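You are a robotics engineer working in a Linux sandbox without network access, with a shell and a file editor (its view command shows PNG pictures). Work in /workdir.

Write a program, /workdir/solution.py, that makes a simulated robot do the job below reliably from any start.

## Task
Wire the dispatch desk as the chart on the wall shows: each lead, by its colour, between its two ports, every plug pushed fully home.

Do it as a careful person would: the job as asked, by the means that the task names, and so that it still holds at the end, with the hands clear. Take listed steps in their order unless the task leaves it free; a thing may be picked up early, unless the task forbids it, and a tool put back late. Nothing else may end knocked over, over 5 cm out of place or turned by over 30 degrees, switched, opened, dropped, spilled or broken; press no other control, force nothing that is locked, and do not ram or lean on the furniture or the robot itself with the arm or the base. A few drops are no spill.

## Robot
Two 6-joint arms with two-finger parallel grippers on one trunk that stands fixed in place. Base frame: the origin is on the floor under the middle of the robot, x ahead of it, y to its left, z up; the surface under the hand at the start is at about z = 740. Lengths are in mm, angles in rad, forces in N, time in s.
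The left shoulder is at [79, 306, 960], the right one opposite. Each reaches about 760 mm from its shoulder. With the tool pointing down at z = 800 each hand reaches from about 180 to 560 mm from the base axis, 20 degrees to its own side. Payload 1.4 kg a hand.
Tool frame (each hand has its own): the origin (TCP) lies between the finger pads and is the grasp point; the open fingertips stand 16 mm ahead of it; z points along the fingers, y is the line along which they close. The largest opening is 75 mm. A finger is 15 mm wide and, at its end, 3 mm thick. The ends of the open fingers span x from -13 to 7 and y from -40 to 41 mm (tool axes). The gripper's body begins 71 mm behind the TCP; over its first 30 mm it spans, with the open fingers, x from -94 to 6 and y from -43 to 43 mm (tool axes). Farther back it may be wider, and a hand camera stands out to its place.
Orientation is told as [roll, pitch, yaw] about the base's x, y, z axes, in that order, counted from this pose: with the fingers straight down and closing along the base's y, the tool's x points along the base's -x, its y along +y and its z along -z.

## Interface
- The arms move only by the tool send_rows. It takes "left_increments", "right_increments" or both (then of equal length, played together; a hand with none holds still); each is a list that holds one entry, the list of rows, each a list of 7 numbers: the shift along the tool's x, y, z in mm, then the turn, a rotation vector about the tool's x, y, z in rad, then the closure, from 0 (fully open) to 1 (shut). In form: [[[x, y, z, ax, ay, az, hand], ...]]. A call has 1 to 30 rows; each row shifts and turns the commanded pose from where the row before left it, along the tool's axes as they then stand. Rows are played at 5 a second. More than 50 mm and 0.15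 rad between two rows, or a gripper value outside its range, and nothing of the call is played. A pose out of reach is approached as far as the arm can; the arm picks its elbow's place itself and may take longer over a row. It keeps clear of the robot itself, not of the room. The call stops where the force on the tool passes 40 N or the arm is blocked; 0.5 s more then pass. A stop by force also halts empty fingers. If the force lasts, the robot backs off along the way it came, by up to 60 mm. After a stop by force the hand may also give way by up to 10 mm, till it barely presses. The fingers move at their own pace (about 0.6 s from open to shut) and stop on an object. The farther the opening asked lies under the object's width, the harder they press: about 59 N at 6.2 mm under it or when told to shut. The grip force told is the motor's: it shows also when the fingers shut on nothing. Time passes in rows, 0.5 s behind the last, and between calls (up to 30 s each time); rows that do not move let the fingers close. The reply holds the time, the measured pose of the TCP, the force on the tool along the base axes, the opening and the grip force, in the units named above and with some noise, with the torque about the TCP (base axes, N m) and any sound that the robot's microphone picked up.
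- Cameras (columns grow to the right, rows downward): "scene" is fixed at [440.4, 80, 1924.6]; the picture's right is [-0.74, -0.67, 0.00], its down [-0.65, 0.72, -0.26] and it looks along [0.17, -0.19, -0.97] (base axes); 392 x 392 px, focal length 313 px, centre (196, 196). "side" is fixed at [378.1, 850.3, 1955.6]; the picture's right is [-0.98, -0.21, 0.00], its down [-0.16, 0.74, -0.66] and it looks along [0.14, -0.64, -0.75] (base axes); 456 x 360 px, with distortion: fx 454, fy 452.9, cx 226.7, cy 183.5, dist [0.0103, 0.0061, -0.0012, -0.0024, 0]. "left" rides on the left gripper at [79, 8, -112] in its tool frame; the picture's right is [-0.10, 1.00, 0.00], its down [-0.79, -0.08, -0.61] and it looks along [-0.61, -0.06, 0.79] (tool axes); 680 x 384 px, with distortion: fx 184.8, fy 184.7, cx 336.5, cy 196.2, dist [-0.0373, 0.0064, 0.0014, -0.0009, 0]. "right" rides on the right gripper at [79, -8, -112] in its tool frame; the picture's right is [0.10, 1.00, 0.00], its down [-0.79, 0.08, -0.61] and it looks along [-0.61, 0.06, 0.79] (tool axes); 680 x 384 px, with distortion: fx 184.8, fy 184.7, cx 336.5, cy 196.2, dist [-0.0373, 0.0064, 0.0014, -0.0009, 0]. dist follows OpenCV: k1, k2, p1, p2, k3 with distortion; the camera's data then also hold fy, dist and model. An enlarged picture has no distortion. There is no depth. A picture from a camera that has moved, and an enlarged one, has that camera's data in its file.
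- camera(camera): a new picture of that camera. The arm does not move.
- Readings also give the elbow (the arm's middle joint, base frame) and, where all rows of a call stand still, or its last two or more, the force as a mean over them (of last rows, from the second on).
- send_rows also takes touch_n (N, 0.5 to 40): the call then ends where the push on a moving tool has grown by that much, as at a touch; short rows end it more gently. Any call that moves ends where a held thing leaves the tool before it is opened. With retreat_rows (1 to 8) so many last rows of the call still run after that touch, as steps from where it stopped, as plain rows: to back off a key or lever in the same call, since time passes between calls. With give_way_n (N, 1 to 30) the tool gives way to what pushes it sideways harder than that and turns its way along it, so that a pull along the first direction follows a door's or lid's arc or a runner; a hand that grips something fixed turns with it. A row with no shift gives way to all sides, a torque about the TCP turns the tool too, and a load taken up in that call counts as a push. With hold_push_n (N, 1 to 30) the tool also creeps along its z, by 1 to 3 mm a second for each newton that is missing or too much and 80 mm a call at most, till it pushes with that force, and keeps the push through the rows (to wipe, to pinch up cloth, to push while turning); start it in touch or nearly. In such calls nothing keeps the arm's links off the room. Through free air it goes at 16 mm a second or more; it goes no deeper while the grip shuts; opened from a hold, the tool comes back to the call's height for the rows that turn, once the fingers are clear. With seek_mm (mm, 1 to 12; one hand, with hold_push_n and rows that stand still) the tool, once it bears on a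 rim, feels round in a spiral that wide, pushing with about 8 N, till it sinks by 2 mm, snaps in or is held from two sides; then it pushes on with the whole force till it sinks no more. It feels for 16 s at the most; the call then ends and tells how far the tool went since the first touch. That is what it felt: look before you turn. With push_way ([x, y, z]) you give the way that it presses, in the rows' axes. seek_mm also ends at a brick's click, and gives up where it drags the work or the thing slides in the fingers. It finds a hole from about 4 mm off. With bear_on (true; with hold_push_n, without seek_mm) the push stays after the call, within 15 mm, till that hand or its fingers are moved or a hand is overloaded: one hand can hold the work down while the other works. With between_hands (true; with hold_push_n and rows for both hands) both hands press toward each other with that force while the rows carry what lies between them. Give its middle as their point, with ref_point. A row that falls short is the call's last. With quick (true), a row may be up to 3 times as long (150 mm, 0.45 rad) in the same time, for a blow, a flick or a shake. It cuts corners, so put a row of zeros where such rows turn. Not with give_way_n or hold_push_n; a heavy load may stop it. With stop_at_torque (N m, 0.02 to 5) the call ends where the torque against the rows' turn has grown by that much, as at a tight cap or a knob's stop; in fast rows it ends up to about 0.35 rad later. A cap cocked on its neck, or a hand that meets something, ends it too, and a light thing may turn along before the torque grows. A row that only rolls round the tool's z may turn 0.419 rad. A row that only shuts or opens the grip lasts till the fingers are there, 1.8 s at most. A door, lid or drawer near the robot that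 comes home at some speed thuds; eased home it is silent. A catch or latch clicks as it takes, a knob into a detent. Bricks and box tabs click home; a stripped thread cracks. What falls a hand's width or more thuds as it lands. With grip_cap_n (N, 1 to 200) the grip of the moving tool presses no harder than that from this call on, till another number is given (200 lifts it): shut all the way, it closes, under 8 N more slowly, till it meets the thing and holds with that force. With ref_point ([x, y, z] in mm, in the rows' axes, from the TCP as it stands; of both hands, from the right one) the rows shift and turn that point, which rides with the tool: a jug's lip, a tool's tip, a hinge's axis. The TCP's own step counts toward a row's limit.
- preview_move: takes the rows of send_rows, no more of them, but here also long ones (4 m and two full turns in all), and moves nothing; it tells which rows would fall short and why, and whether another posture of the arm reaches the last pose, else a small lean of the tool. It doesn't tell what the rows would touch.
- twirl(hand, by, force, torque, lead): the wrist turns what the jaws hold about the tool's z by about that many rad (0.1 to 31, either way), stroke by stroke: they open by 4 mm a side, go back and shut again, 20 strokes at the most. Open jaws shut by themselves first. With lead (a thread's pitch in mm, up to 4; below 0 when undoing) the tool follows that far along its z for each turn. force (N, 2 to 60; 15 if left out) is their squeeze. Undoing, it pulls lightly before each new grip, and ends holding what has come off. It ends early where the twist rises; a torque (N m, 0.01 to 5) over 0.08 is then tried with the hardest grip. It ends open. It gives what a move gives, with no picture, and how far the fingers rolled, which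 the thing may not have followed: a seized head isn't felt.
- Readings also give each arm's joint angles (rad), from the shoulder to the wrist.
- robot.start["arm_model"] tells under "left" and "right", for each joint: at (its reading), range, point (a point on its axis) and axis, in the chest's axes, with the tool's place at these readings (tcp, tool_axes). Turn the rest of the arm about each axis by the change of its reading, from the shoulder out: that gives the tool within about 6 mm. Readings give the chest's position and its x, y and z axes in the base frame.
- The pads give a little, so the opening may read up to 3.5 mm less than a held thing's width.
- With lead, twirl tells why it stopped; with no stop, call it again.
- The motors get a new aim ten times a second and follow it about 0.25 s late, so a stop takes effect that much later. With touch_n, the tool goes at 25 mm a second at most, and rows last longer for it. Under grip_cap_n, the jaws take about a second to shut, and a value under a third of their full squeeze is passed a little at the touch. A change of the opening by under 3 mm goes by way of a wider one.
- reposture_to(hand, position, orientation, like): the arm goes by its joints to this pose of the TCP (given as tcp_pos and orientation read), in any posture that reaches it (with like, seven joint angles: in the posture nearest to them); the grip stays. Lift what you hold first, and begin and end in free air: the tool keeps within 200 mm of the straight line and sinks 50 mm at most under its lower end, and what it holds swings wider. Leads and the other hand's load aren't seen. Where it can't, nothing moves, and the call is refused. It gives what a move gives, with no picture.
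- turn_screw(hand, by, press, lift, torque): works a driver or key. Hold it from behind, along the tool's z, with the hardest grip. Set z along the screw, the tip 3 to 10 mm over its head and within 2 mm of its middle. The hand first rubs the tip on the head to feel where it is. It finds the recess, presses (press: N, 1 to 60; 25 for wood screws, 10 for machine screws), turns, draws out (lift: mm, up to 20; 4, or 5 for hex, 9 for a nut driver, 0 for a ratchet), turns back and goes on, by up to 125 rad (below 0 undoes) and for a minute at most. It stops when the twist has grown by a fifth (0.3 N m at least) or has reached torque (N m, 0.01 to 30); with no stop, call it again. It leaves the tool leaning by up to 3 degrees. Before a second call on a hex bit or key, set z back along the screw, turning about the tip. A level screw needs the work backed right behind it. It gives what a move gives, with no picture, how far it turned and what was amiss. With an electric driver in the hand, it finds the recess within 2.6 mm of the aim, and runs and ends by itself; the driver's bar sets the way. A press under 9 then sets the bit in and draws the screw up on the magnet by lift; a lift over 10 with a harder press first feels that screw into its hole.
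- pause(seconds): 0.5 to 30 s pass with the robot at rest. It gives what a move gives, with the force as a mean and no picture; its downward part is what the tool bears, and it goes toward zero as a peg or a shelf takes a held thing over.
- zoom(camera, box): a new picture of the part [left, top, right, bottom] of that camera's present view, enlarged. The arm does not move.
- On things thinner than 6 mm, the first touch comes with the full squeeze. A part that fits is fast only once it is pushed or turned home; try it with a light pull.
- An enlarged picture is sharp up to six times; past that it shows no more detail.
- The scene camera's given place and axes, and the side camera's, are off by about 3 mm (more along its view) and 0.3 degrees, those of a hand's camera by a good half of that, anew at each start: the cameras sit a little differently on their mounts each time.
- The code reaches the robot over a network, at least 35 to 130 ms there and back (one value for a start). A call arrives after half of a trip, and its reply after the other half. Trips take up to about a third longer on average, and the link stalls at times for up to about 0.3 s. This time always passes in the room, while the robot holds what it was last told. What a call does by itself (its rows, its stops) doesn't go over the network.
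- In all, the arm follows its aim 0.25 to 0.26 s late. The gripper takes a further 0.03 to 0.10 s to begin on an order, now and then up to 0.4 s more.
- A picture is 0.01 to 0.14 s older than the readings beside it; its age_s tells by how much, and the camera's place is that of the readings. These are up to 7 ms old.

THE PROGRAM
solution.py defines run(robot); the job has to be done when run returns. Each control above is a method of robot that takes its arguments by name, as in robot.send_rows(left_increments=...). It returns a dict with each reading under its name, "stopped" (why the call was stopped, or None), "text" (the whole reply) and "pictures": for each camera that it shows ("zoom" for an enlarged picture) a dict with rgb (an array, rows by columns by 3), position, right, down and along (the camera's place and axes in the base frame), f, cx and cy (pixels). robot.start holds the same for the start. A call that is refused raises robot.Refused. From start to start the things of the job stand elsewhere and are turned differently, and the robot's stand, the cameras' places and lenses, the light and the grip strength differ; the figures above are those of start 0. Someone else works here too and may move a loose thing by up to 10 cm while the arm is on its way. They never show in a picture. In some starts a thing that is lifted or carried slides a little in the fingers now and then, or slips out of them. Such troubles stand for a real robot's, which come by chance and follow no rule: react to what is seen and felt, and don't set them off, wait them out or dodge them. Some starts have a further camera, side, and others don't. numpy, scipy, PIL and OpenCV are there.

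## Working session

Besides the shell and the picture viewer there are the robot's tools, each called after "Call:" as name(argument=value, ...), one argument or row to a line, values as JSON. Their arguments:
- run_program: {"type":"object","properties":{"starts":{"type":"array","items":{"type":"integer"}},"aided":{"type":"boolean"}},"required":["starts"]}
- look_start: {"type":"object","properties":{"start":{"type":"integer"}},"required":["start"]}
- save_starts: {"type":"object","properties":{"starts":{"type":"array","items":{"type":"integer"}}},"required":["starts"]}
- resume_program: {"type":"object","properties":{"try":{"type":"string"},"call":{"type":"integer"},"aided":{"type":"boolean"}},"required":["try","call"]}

Start 0 reads:
t: 0.0
left_tcp_pos: [300.8, 395.0, 988.1]
left_orientation: [0.012, 0.003, 0.003]
left_wrist_force: [-0.4, 0.3, 0.3]
left_torque: [0.04, 0.02, 0.0]
left_opening: 75.1
left_grip_force: 0.1
left_joint angles: [-0.316, 0.106, 0.0, 1.682, 1.353, 1.583, -0.312]
left_elbow: [105.0, 314.8, 1222.9]
right_tcp_pos: [305.0, -308.3, 1024.1]
right_orientation: [0.005, 0.005, 0.009]
right_wrist_force: [-1.6, -0.2, 0.2]
right_torque: [0.03, 0.02, -0.02]
right_opening: 75.1
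right_grip_force: 0.1
right_joint angles: [-0.03, 0.082, 0.0, 1.566, 1.499, 1.566, -0.038]
right_elbow: [102.0, -301.0, 1223.1]
chest position: [0.1, 0.1, 959.9]
chest axes: [[1.0, 0.0, 0.0], [0.0, 1.0, 0.0], [0.0, 0.0, 1.0]]
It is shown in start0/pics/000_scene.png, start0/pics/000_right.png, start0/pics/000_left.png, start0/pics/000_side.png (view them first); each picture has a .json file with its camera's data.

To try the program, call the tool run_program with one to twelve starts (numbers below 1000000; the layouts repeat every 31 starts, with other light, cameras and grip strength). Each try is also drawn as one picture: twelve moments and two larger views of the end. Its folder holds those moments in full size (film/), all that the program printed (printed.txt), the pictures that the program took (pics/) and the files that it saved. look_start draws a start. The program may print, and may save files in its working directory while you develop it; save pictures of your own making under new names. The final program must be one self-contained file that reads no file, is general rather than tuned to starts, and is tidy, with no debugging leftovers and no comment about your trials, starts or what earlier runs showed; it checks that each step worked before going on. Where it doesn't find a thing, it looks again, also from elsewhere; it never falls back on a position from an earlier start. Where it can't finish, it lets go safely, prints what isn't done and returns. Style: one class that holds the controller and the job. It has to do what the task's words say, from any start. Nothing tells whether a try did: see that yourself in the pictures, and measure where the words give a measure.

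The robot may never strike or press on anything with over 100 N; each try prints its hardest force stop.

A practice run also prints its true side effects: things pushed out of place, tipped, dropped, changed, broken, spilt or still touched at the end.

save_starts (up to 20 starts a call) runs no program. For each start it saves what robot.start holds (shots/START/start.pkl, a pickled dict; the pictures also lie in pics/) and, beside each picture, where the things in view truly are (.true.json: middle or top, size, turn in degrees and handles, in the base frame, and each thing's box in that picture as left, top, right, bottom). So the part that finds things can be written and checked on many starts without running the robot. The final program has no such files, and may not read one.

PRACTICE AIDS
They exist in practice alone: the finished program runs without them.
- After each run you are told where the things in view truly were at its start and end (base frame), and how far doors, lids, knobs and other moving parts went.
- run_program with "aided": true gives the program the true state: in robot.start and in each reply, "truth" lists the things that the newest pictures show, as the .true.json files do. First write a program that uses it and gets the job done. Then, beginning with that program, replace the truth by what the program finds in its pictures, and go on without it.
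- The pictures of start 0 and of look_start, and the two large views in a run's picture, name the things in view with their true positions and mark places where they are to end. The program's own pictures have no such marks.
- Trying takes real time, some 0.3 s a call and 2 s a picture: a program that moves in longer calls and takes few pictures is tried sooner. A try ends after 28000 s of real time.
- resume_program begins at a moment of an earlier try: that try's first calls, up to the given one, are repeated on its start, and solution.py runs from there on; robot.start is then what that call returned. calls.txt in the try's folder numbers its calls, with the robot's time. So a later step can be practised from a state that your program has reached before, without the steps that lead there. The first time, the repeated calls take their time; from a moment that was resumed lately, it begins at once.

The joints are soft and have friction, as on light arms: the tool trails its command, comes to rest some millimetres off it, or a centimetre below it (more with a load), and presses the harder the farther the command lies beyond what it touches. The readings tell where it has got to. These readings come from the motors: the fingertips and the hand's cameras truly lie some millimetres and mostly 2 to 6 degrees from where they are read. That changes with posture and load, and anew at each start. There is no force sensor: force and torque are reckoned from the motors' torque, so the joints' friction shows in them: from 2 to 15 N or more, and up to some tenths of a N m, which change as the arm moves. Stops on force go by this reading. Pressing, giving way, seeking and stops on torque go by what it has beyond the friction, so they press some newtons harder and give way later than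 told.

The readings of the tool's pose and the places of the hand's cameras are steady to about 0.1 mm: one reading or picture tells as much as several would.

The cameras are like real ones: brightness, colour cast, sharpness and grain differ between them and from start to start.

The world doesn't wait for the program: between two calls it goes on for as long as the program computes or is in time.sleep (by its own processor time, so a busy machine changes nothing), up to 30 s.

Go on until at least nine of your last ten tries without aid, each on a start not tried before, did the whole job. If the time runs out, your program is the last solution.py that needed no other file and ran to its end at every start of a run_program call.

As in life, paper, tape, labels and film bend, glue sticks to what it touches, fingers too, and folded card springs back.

```bash
cd /workdir; ls -laR . | head -50; cat start0/pics/*.json; nproc; free -g
```

```text
.:
total 16
drwxr-xr-x  4 agent agent 4096 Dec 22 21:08 .
drwxr-xr-x 22 root  root  4096 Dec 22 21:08 ..
drwxr-xr-x  2 agent agent 4096 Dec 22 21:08 pics
drwxr-xr-x  3 agent agent 4096 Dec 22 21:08 start0

./pics:
total 8
drwxr-xr-x 2 agent agent 4096 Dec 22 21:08 .
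drwxr-xr-x 4 agent agent 4096 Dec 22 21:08 ..

./start0:
total 12
drwxr-xr-x 3 agent agent 4096 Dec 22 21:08 .
drwxr-xr-x 4 agent agent 4096 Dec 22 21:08 ..
drwxr-xr-x 2 agent agent 4096 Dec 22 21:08 pics

./start0/pics:
total 1208
drwxr-xr-x 2 agent agent   4096 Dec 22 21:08 .
drwxr-xr-x 3 agent agent   4096 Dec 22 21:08 ..
-rw-r--r-- 1 agent agent    273 Jan  1  1970 000_left.json
-rw-r--r-- 1 agent agent 352124 Jan  1  1970 000_left.png
-rw-r--r-- 1 agent agent    276 Jan  1  1970 000_right.json
-rw-r--r-- 1 agent agent 355290 Jan  1  1970 000_right.png
-rw-r--r-- 1 agent agent    195 Jan  1  1970 000_scene.json
-rw-r--r-- 1 agent agent 273853 Jan  1  1970 000_scene.png
-rw-r--r-- 1 agent agent    275 Jan  1  1970 000_side.json
-rw-r--r-- 1 agent agent 228397 Jan  1  1970 000_side.png
{"position": [222.3, 401.9, 1101.4], "right": [0.0942, 0.9954, 0.012], "down": [0.7889, -0.082, 0.6091], "along": [0.6073, -0.0479, -0.793], "f": 184.8, "cx": 336.5, "cy": 196.2, "fy": 184.7, "dist": [-0.0373, 0.0064, 0.0014, -0.0009, 0], "model": "radial", "age_s": 0.036}{"position": [226.7, -317.2, 1136.3], "right": [-0.1047, 0.9945, 0.0061], "down": [0.7899, 0.0794, 0.6081], "along": [0.6043, 0.0684, -0.7939], "f": 184.8, "cx": 336.5, "cy": 196.2, "fy": 184.7, "dist": [-0.0373, 0.0064, 0.0014, -0.0009, 0], "model": "radial", "age_s": 0.035}{"position": [440.4, 80.0, 1924.6], "right": [-0.741, -0.6715, 0.0], "down": [-0.6492, 0.7165, -0.2554], "along": [0.1715, -0.1892, -0.9668], "f": 313.4, "cx": 196.0, "cy": 196.0, "age_s": 0.083}{"position": [378.1, 850.3, 1955.6], "right": [-0.9768, -0.2142, 0.0], "down": [-0.1615, 0.7364, -0.657], "along": [0.1407, -0.6417, -0.7539], "f": 454.0, "cx": 226.7, "cy": 183.5, "fy": 452.9, "dist": [0.0103, 0.0061, -0.0012, -0.0024, 0], "model": "radial",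 "age_s": 0.053}2
               total        used        free      shared  buff/cache   available
Mem:               3           0           3           0           0           3
Swap:              0           0           0
```

View /workdir/start0/pics/000_scene.png

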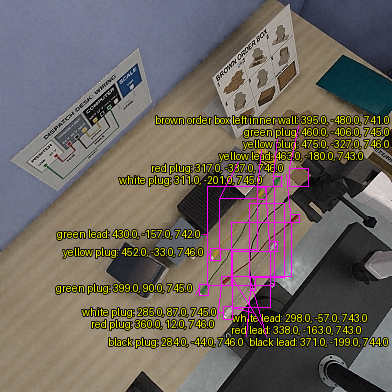

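View /workdir/start0/pics/000_right.png

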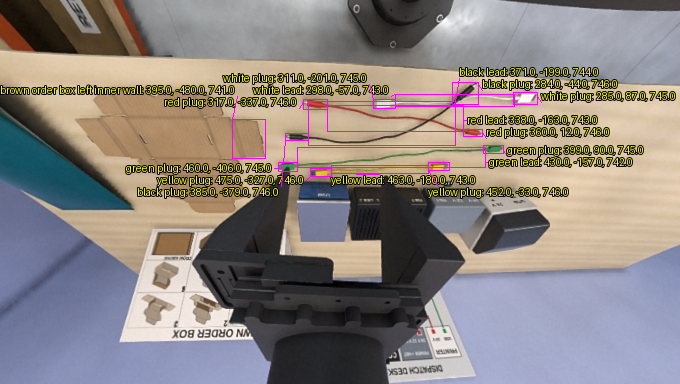

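View /workdir/start0/pics/000_left.png

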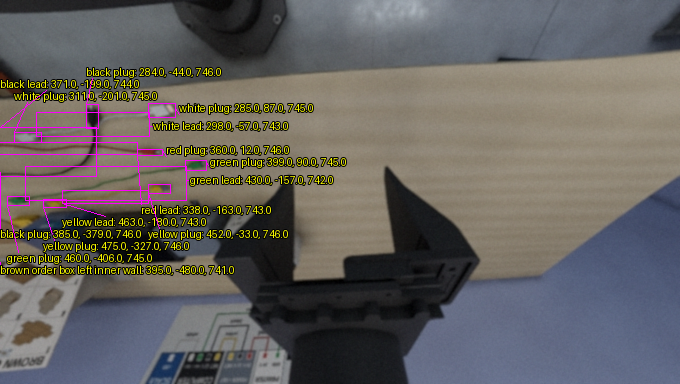

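View /workdir/start0/pics/000_side.png

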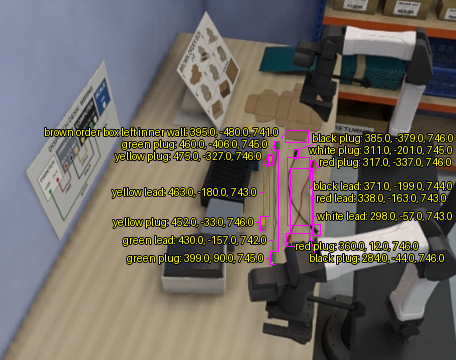

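Call:
save_starts(
  starts=[0,1,2,3,4,5,6,7,8,9,10,11,12,13,14,15],
)

```text
shots/0: start.pkl, pics/000_scene.true.json, pics/000_right.true.json, pics/000_left.true.json, pics/000_side.true.json
shots/1: start.pkl, pics/000_scene.true.json, pics/000_right.true.json, pics/000_left.true.json, pics/000_side.true.json
shots/2: start.pkl, pics/000_scene.true.json, pics/000_right.true.json, pics/000_left.true.json, pics/000_side.true.json
shots/3: start.pkl, pics/000_scene.true.json, pics/000_right.true.json, pics/000_left.true.json, pics/000_side.true.json
shots/4: start.pkl, pics/000_scene.true.json, pics/000_right.true.json, pics/000_left.true.json, pics/000_side.true.json
shots/5: start.pkl, pics/000_scene.true.json, pics/000_right.true.json, pics/000_left.true.json, pics/000_side.true.json
shots/6: start.pkl, pics/000_scene.true.json, pics/000_right.true.json, pics/000_left.true.json, pics/000_side.true.json
shots/7: start.pkl, pics/000_scene.true.json, pics/000_right.true.json, pics/000_left.true.json, pics/000_side.true.json
shots/8: start.pkl, pics/000_scene.true.json, pics/000_right.true.json, pics/000_left.true.json, pics/000_side.true.json
shots/9: start.pkl, pics/000_scene.true.json, pics/000_right.true.json, pics/000_left.true.json, pics/000_side.true.json
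shots/10: start.pkl, pics/000_scene.true.json, pics/000_right.true.json, pics/000_left.true.json, pics/000_side.true.json
shots/11: start.pkl, pics/000_scene.true.json, pics/000_right.true.json, pics/000_left.true.json, pics/000_side.true.json
shots/12: start.pkl, pics/000_scene.true.json, pics/000_right.true.json, pics/000_left.true.json, pics/000_side.true.json
shots/13: start.pkl, pics/000_scene.true.json, pics/000_right.true.json, pics/000_left.true.json, pics/000_side.true.json
shots/14: start.pkl, pics/000_scene.true.json, pics/000_right.true.json, pics/000_left.true.json, pics/000_side.true.json
shots/15: start.pkl, pics/000_scene.true.json, pics/000_right.true.json, pics/000_left.true.json, pics/000_side.true.json
```

```bash
cd /workdir; ls -R shots | head -40; cat shots/0/pics/*scene*.true.json
```

```text
shots:
0
1
10
11
12
13
14
15
2
3
4
5
6
7
8
9

shots/0:
pics
start.pkl

shots/0/pics:
000_left.json
000_left.png
000_left.true.json
000_right.json
000_right.png
000_right.true.json
000_scene.json
000_scene.png
000_scene.true.json
000_side.json
000_side.png
000_side.true.json

shots/1:
pics
start.pkl

{"time_s": 0.0, "things": [{"name": "white lead", "centre": [298.0, -57.0, 743.0], "corners": [[287.0, 66.0, 745.0], [310.0, -181.0, 745.0], [310.0, -181.0, 745.0], [287.0, 66.0, 745.0]], "top_z": 745.0, "box": [232, 251, 270, 307]}, {"name": "white plug", "centre": [285.0, 87.0, 745.0], "size": [17.0, 10.0, 47.0], "yaw": 5.0, "tilt": 90, "foot_top_z": [740.0, 750.0], "box": [223, 306, 232, 319]}, {"name": "white plug", "centre": [311.0, -201.0, 745.0], "size": [14.0, 10.0, 44.0], "yaw": -175.0, "tilt": 90, "foot_top_z": [740.0, 750.0], "box": [269, 241, 277, 251]}, {"name": "red lead", "centre": [338.0, -163.0, 743.0], "corners": [[319.0, -316.0, 746.0], [319.0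, -316.0, 746.0], [358.0, -10.0, 746.0], [358.0, -10.0, 746.0]], "top_z": 746.0, "box": [231, 222, 291, 276]}, {"name": "red plug", "centre": [360.0, 12.0, 746.0], "size": [12.0, 12.0, 48.0], "yaw": -7.0, "tilt": 90, "foot_top_z": [739.0, 753.0], "box": [221, 276, 231, 285]}, {"name": "red plug", "centre": [317.0, -337.0, 746.0], "size": [12.0, 12.0, 48.0], "yaw": 173.0, "tilt": 90, "foot_top_z": [739.0, 753.0], "box": [290, 214, 299, 222]}, {"name": "yellow lead", "centre": [463.0, -180.0, 743.0], "corners": [[454.0, -56.0, 746.0], [473.0, -304.0, 746.0], [473.0, -304.0, 746.0], [454.0, -56.0, 746.0]], "top_z": 746.0, "box": [219, 198, 257, 249]}, {"name": "yellow plug", "centre": [452.0, -33.0, 746.0], "size": [14.0, 12.0, 51.0], "yaw": 4.0, "tilt": 90, "foot_top_z": [740.0, 752.0], "box": [210, 248, 220, 260]}, {"name": "yellow plug", "centre": [475.0, -327.0, 746.0], "size": [14.0, 12.0, 51.0], "yaw": -176.0, "tilt": 90, "foot_top_z": [740.0, 752.0], "box": [257, 187, 266, 199]}, {"name": "black lead", "centre": [371.0, -199.0, 744.0], "corners": [[300.0, -58.0, 747.0], [386.0, -357.0, 746.0], [386.0, -357.0, 746.0], [300.0, -58.0, 747.0]], "top_z": 747.0, "box": [249, 203, 284, 277]}, {"name": "black plug", "centre": [284.0, -44.0, 746.0], "size": [12.0, 12.0, 48.0], "yaw": 50.0, "tilt": 88, "foot_top_z": [738.0, 755.0], "box": [250, 277, 255, 290]}, {"name": "black plug", "centre": [385.0, -379.0, 746.0], "size": [12.0, 12.0, 48.0], "yaw": 177.0, "tilt": 90, "foot_top_z": [738.0, 754.0]}, {"name": "green lead", "centre": [430.0, -157.0, 742.0], "corners": [[402.0, 70.0, 745.0], [457.0, -385.0, 745.0], [457.0, -385.0, 745.0], [402.0, 70.0, 745.0]], "top_z": 745.0, "box": [207, 186, 274, 285]}, {"name": "green plug", "centre": [399.0, 90.0, 745.0], "size": [14.0, 10.0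, 44.0], "yaw": 7.0, "tilt": 90, "foot_top_z": [740.0, 750.0], "box": [199, 284, 208, 295]}, {"name": "green plug", "centre": [460.0, -406.0, 745.0], "size": [17.0, 10.0, 47.0], "yaw": -173.0, "tilt": 90, "foot_top_z": [740.0, 750.0], "box": [273, 176, 281, 186]}, {"name": "brown order box left inner wall", "centre": [395.0, -480.0, 741.0], "handles": [[395.0, -464.0, 741.0]], "moves": "turns", "axis": [1.0, 0.0, 0.0], "pivot": [395.0, -504.0, 741.0], "now": -0.0, "shut_open": [90.0, 0.0], "box": [289, 168, 308, 186]}]}
```

Call:
save_starts(
  starts=[16,17,18,19,20,21,22,23,24,25,26,27,28,29,30],
)

```text
shots/16: start.pkl, pics/000_scene.true.json, pics/000_right.true.json, pics/000_left.true.json, pics/000_side.true.json
shots/17: start.pkl, pics/000_scene.true.json, pics/000_right.true.json, pics/000_left.true.json, pics/000_side.true.json
shots/18: start.pkl, pics/000_scene.true.json, pics/000_right.true.json, pics/000_left.true.json, pics/000_side.true.json
shots/19: start.pkl, pics/000_scene.true.json, pics/000_right.true.json, pics/000_left.true.json, pics/000_side.true.json
shots/20: start.pkl, pics/000_scene.true.json, pics/000_right.true.json, pics/000_left.true.json, pics/000_side.true.json
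shots/21: start.pkl, pics/000_scene.true.json, pics/000_right.true.json, pics/000_left.true.json, pics/000_side.true.json
shots/22: start.pkl, pics/000_scene.true.json, pics/000_right.true.json, pics/000_left.true.json, pics/000_side.true.json
shots/23: start.pkl, pics/000_scene.true.json, pics/000_right.true.json, pics/000_left.true.json, pics/000_side.true.json
shots/24: start.pkl, pics/000_scene.true.json, pics/000_right.true.json, pics/000_left.true.json, pics/000_side.true.json
shots/25: start.pkl, pics/000_scene.true.json, pics/000_right.true.json, pics/000_left.true.json, pics/000_side.true.json
shots/26: start.pkl, pics/000_scene.true.json, pics/000_right.true.json, pics/000_left.true.json, pics/000_side.true.json
shots/27: start.pkl, pics/000_scene.true.json, pics/000_right.true.json, pics/000_left.true.json, pics/000_side.true.json
shots/28: start.pkl, pics/000_scene.true.json, pics/000_right.true.json, pics/000_left.true.json, pics/000_side.true.json
shots/29: start.pkl, pics/000_scene.true.json, pics/000_right.true.json, pics/000_left.true.json, pics/000_side.true.json
shots/30: start.pkl, pics/000_scene.true.json, pics/000_right.true.json, pics/000_left.true.json, pics/000_side.true.json
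```

```bash
cd /workdir; python3 -c "
import pickle,numpy as np, pprint
s=pickle.load(open('shots/0/start.pkl','rb'))
for k,v in s.items():
    if k=='pictures':
        for c,p in v.items():
            print(c,{a:(b.shape if hasattr(b,'shape') else b) for a,b in p.items()})
    else: print(k,repr(v))
"; python3 -V; pip list 2>/dev/null; which gcc g++ cc clang
```

```text
stopped None
text 't: 0.0\nleft_tcp_pos: [300.8, 395.0, 988.1]\nleft_orientation: [0.012, 0.003, 0.003]\nleft_wrist_force: [-0.4, 0.3, 0.3]\nleft_torque: [0.04, 0.02, 0.0]\nleft_opening: 75.1\nleft_grip_force: 0.1\nleft_joint angles: [-0.316, 0.106, 0.0, 1.682, 1.353, 1.583, -0.312]\nleft_elbow: [105.0, 314.8, 1222.9]\nright_tcp_pos: [305.0, -308.3, 1024.1]\nright_orientation: [0.005, 0.005, 0.009]\nright_wrist_force: [-1.6, -0.2, 0.2]\nright_torque: [0.03, 0.02, -0.02]\nright_opening: 75.1\nright_grip_force: 0.1\nright_joint angles: [-0.03, 0.082, 0.0, 1.566, 1.499, 1.566, -0.038]\nright_elbow: [102.0, -301.0, 1223.1]\nchest position: [0.1, 0.1, 959.9]\nchest axes: [[1.0, 0.0, 0.0], [0.0, 1.0, 0.0], [0.0, 0.0, 1.0]]'
t 0.0
left_tcp_pos [300.8, 395.0, 988.1]
left_orientation [0.012, 0.003, 0.003]
left_wrist_force [-0.4, 0.3, 0.3]
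left_torque [0.04, 0.02, 0.0]
left_opening 75.1
left_grip_force 0.1
left_joint angles [-0.316, 0.106, 0.0, 1.682, 1.353, 1.583, -0.312]
left_elbow [105.0, 314.8, 1222.9]
right_tcp_pos [305.0, -308.3, 1024.1]
right_orientation [0.005, 0.005, 0.009]
right_wrist_force [-1.6, -0.2, 0.2]
right_torque [0.03, 0.02, -0.02]
right_opening 75.1
right_grip_force 0.1
right_joint angles [-0.03, 0.082, 0.0, 1.566, 1.499, 1.566, -0.038]
right_elbow [102.0, -301.0, 1223.1]
chest position [0.1, 0.1, 959.9]
chest axes [[1.0, 0.0, 0.0], [0.0, 1.0, 0.0], [0.0, 0.0, 1.0]]
scene {'position': (3,), 'right': (3,), 'down': (3,), 'along': (3,), 'f': 313.4, 'cx': 196.0, 'cy': 196.0, 'age_s': 0.083, 'rgb': (392, 392, 3)}
right {'position': (3,), 'right': (3,), 'down': (3,), 'along': (3,), 'f': 184.8, 'cx': 336.5, 'cy': 196.2, 'fy': 184.7, 'dist': (5,), 'model': 'radial', 'age_s': 0.035, 'rgb': (384, 680, 3)}
left {'position': (3,), 'right': (3,), 'down': (3,), 'along': (3,), 'f': 184.8, 'cx': 336.5, 'cy': 196.2, 'fy': 184.7, 'dist': (5,), 'model': 'radial', 'age_s': 0.036, 'rgb': (384, 680, 3)}
side {'position': (3,), 'right': (3,), 'down': (3,), 'along': (3,), 'f': 454.0, 'cx': 226.7, 'cy': 183.5, 'fy': 452.9, 'dist': (5,), 'model': 'radial', 'age_s': 0.053, 'rgb': (360, 456, 3)}
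arm_model {'left': {'at': [-0.3159, 0.10559, 0.0, 1.68285, 1.35193, 1.58266, -0.31224], 'range': [[-2.58309, 3.01942], [-1.53589, 2.05949], [0.0, 0.0], [0.03491, 3.05433], [-1.53589, 1.53589], [0.03491, 3.10669], [-2.05949, 2.05949]], 'point': [[60.0, 300.0, -40.9], [79.0, 306.2, 0.0], [79.0, 306.2, 0.0], [105.5, 314.8, 262.5], [345.2, 393.2, 268.2], [382.8, 405.5, 194.2], [345.1, 393.6, 158.9]], 'axis': [[0.0, 0.0, -1.0], [-0.3107, 0.9505, 0.0], [0.0, 0.0, 0.0], [-0.3107, 0.9505, 0.0], [-0.3107, 0.9505, 0.0], [0.9505, 0.3107, 0.001], [0.0027, -0.0116, 0.9999]], 'slides': [False, False, False, False, False, False, False], 'tcp': [300.8, 395.0, 28.0], 'tool_axes': [[-1.0, -0.0037, 0.0027], [-0.0037, 0.9999, 0.0116], [-0.0027, 0.0116, -0.9999]]}, 'right': {'at': [-0.03019, 0.08186, 0.0, 1.56573, 1.49941, 1.56608, -0.0384], 'range': [[-2.58309, 3.01942], [-1.53589, 2.05949], [0.0, 0.0], [0.03491, 3.05433], [-1.53589, 1.53589], [0.03491, 3.10669], [-2.05949, 2.05949]], 'point': [[60.0, -300.0, -40.9], [80.0, -300.6, 0.0], [80.0, -300.6, 0.0], [101.6, -301.2, 263.1], [350.3, -308.8, 304.2], [389.4, -310.0, 229.9], [349.8, -308.6, 194.9]], 'axis': [[0.0, 0.0, 1.0], [0.0302, 0.9995, 0.0], [0.0, 0.0, 0.0], [0.0302, 0.9995, 0.0], [0.0302, 0.9995, 0.0], [-0.9995, 0.0302, 0.0053], [-0.0051, 0.0049, -1.0]], 'slides': [False, False, False, False, False, False, False], 'tcp': [305.1, -308.3, 64.1], 'tool_axes': [[-1.0, -0.0081, 0.0051], [-0.008, 1.0, 0.0049], [-0.0051, 0.0049, -1.0]]}}
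Python 3.13.15which: no gcc in (/usr/local/sbin:/usr/local/bin:/usr/sbin:/usr/bin:/sbin:/bin)
which: no g++ in (/usr/local/sbin:/usr/local/bin:/usr/sbin:/usr/bin:/sbin:/bin)
which: no cc in (/usr/local/sbin:/usr/local/bin:/usr/sbin:/usr/bin:/sbin:/bin)
which: no clang in (/usr/local/sbin:/usr/local/bin:/usr/sbin:/usr/bin:/sbin:/bin)
```

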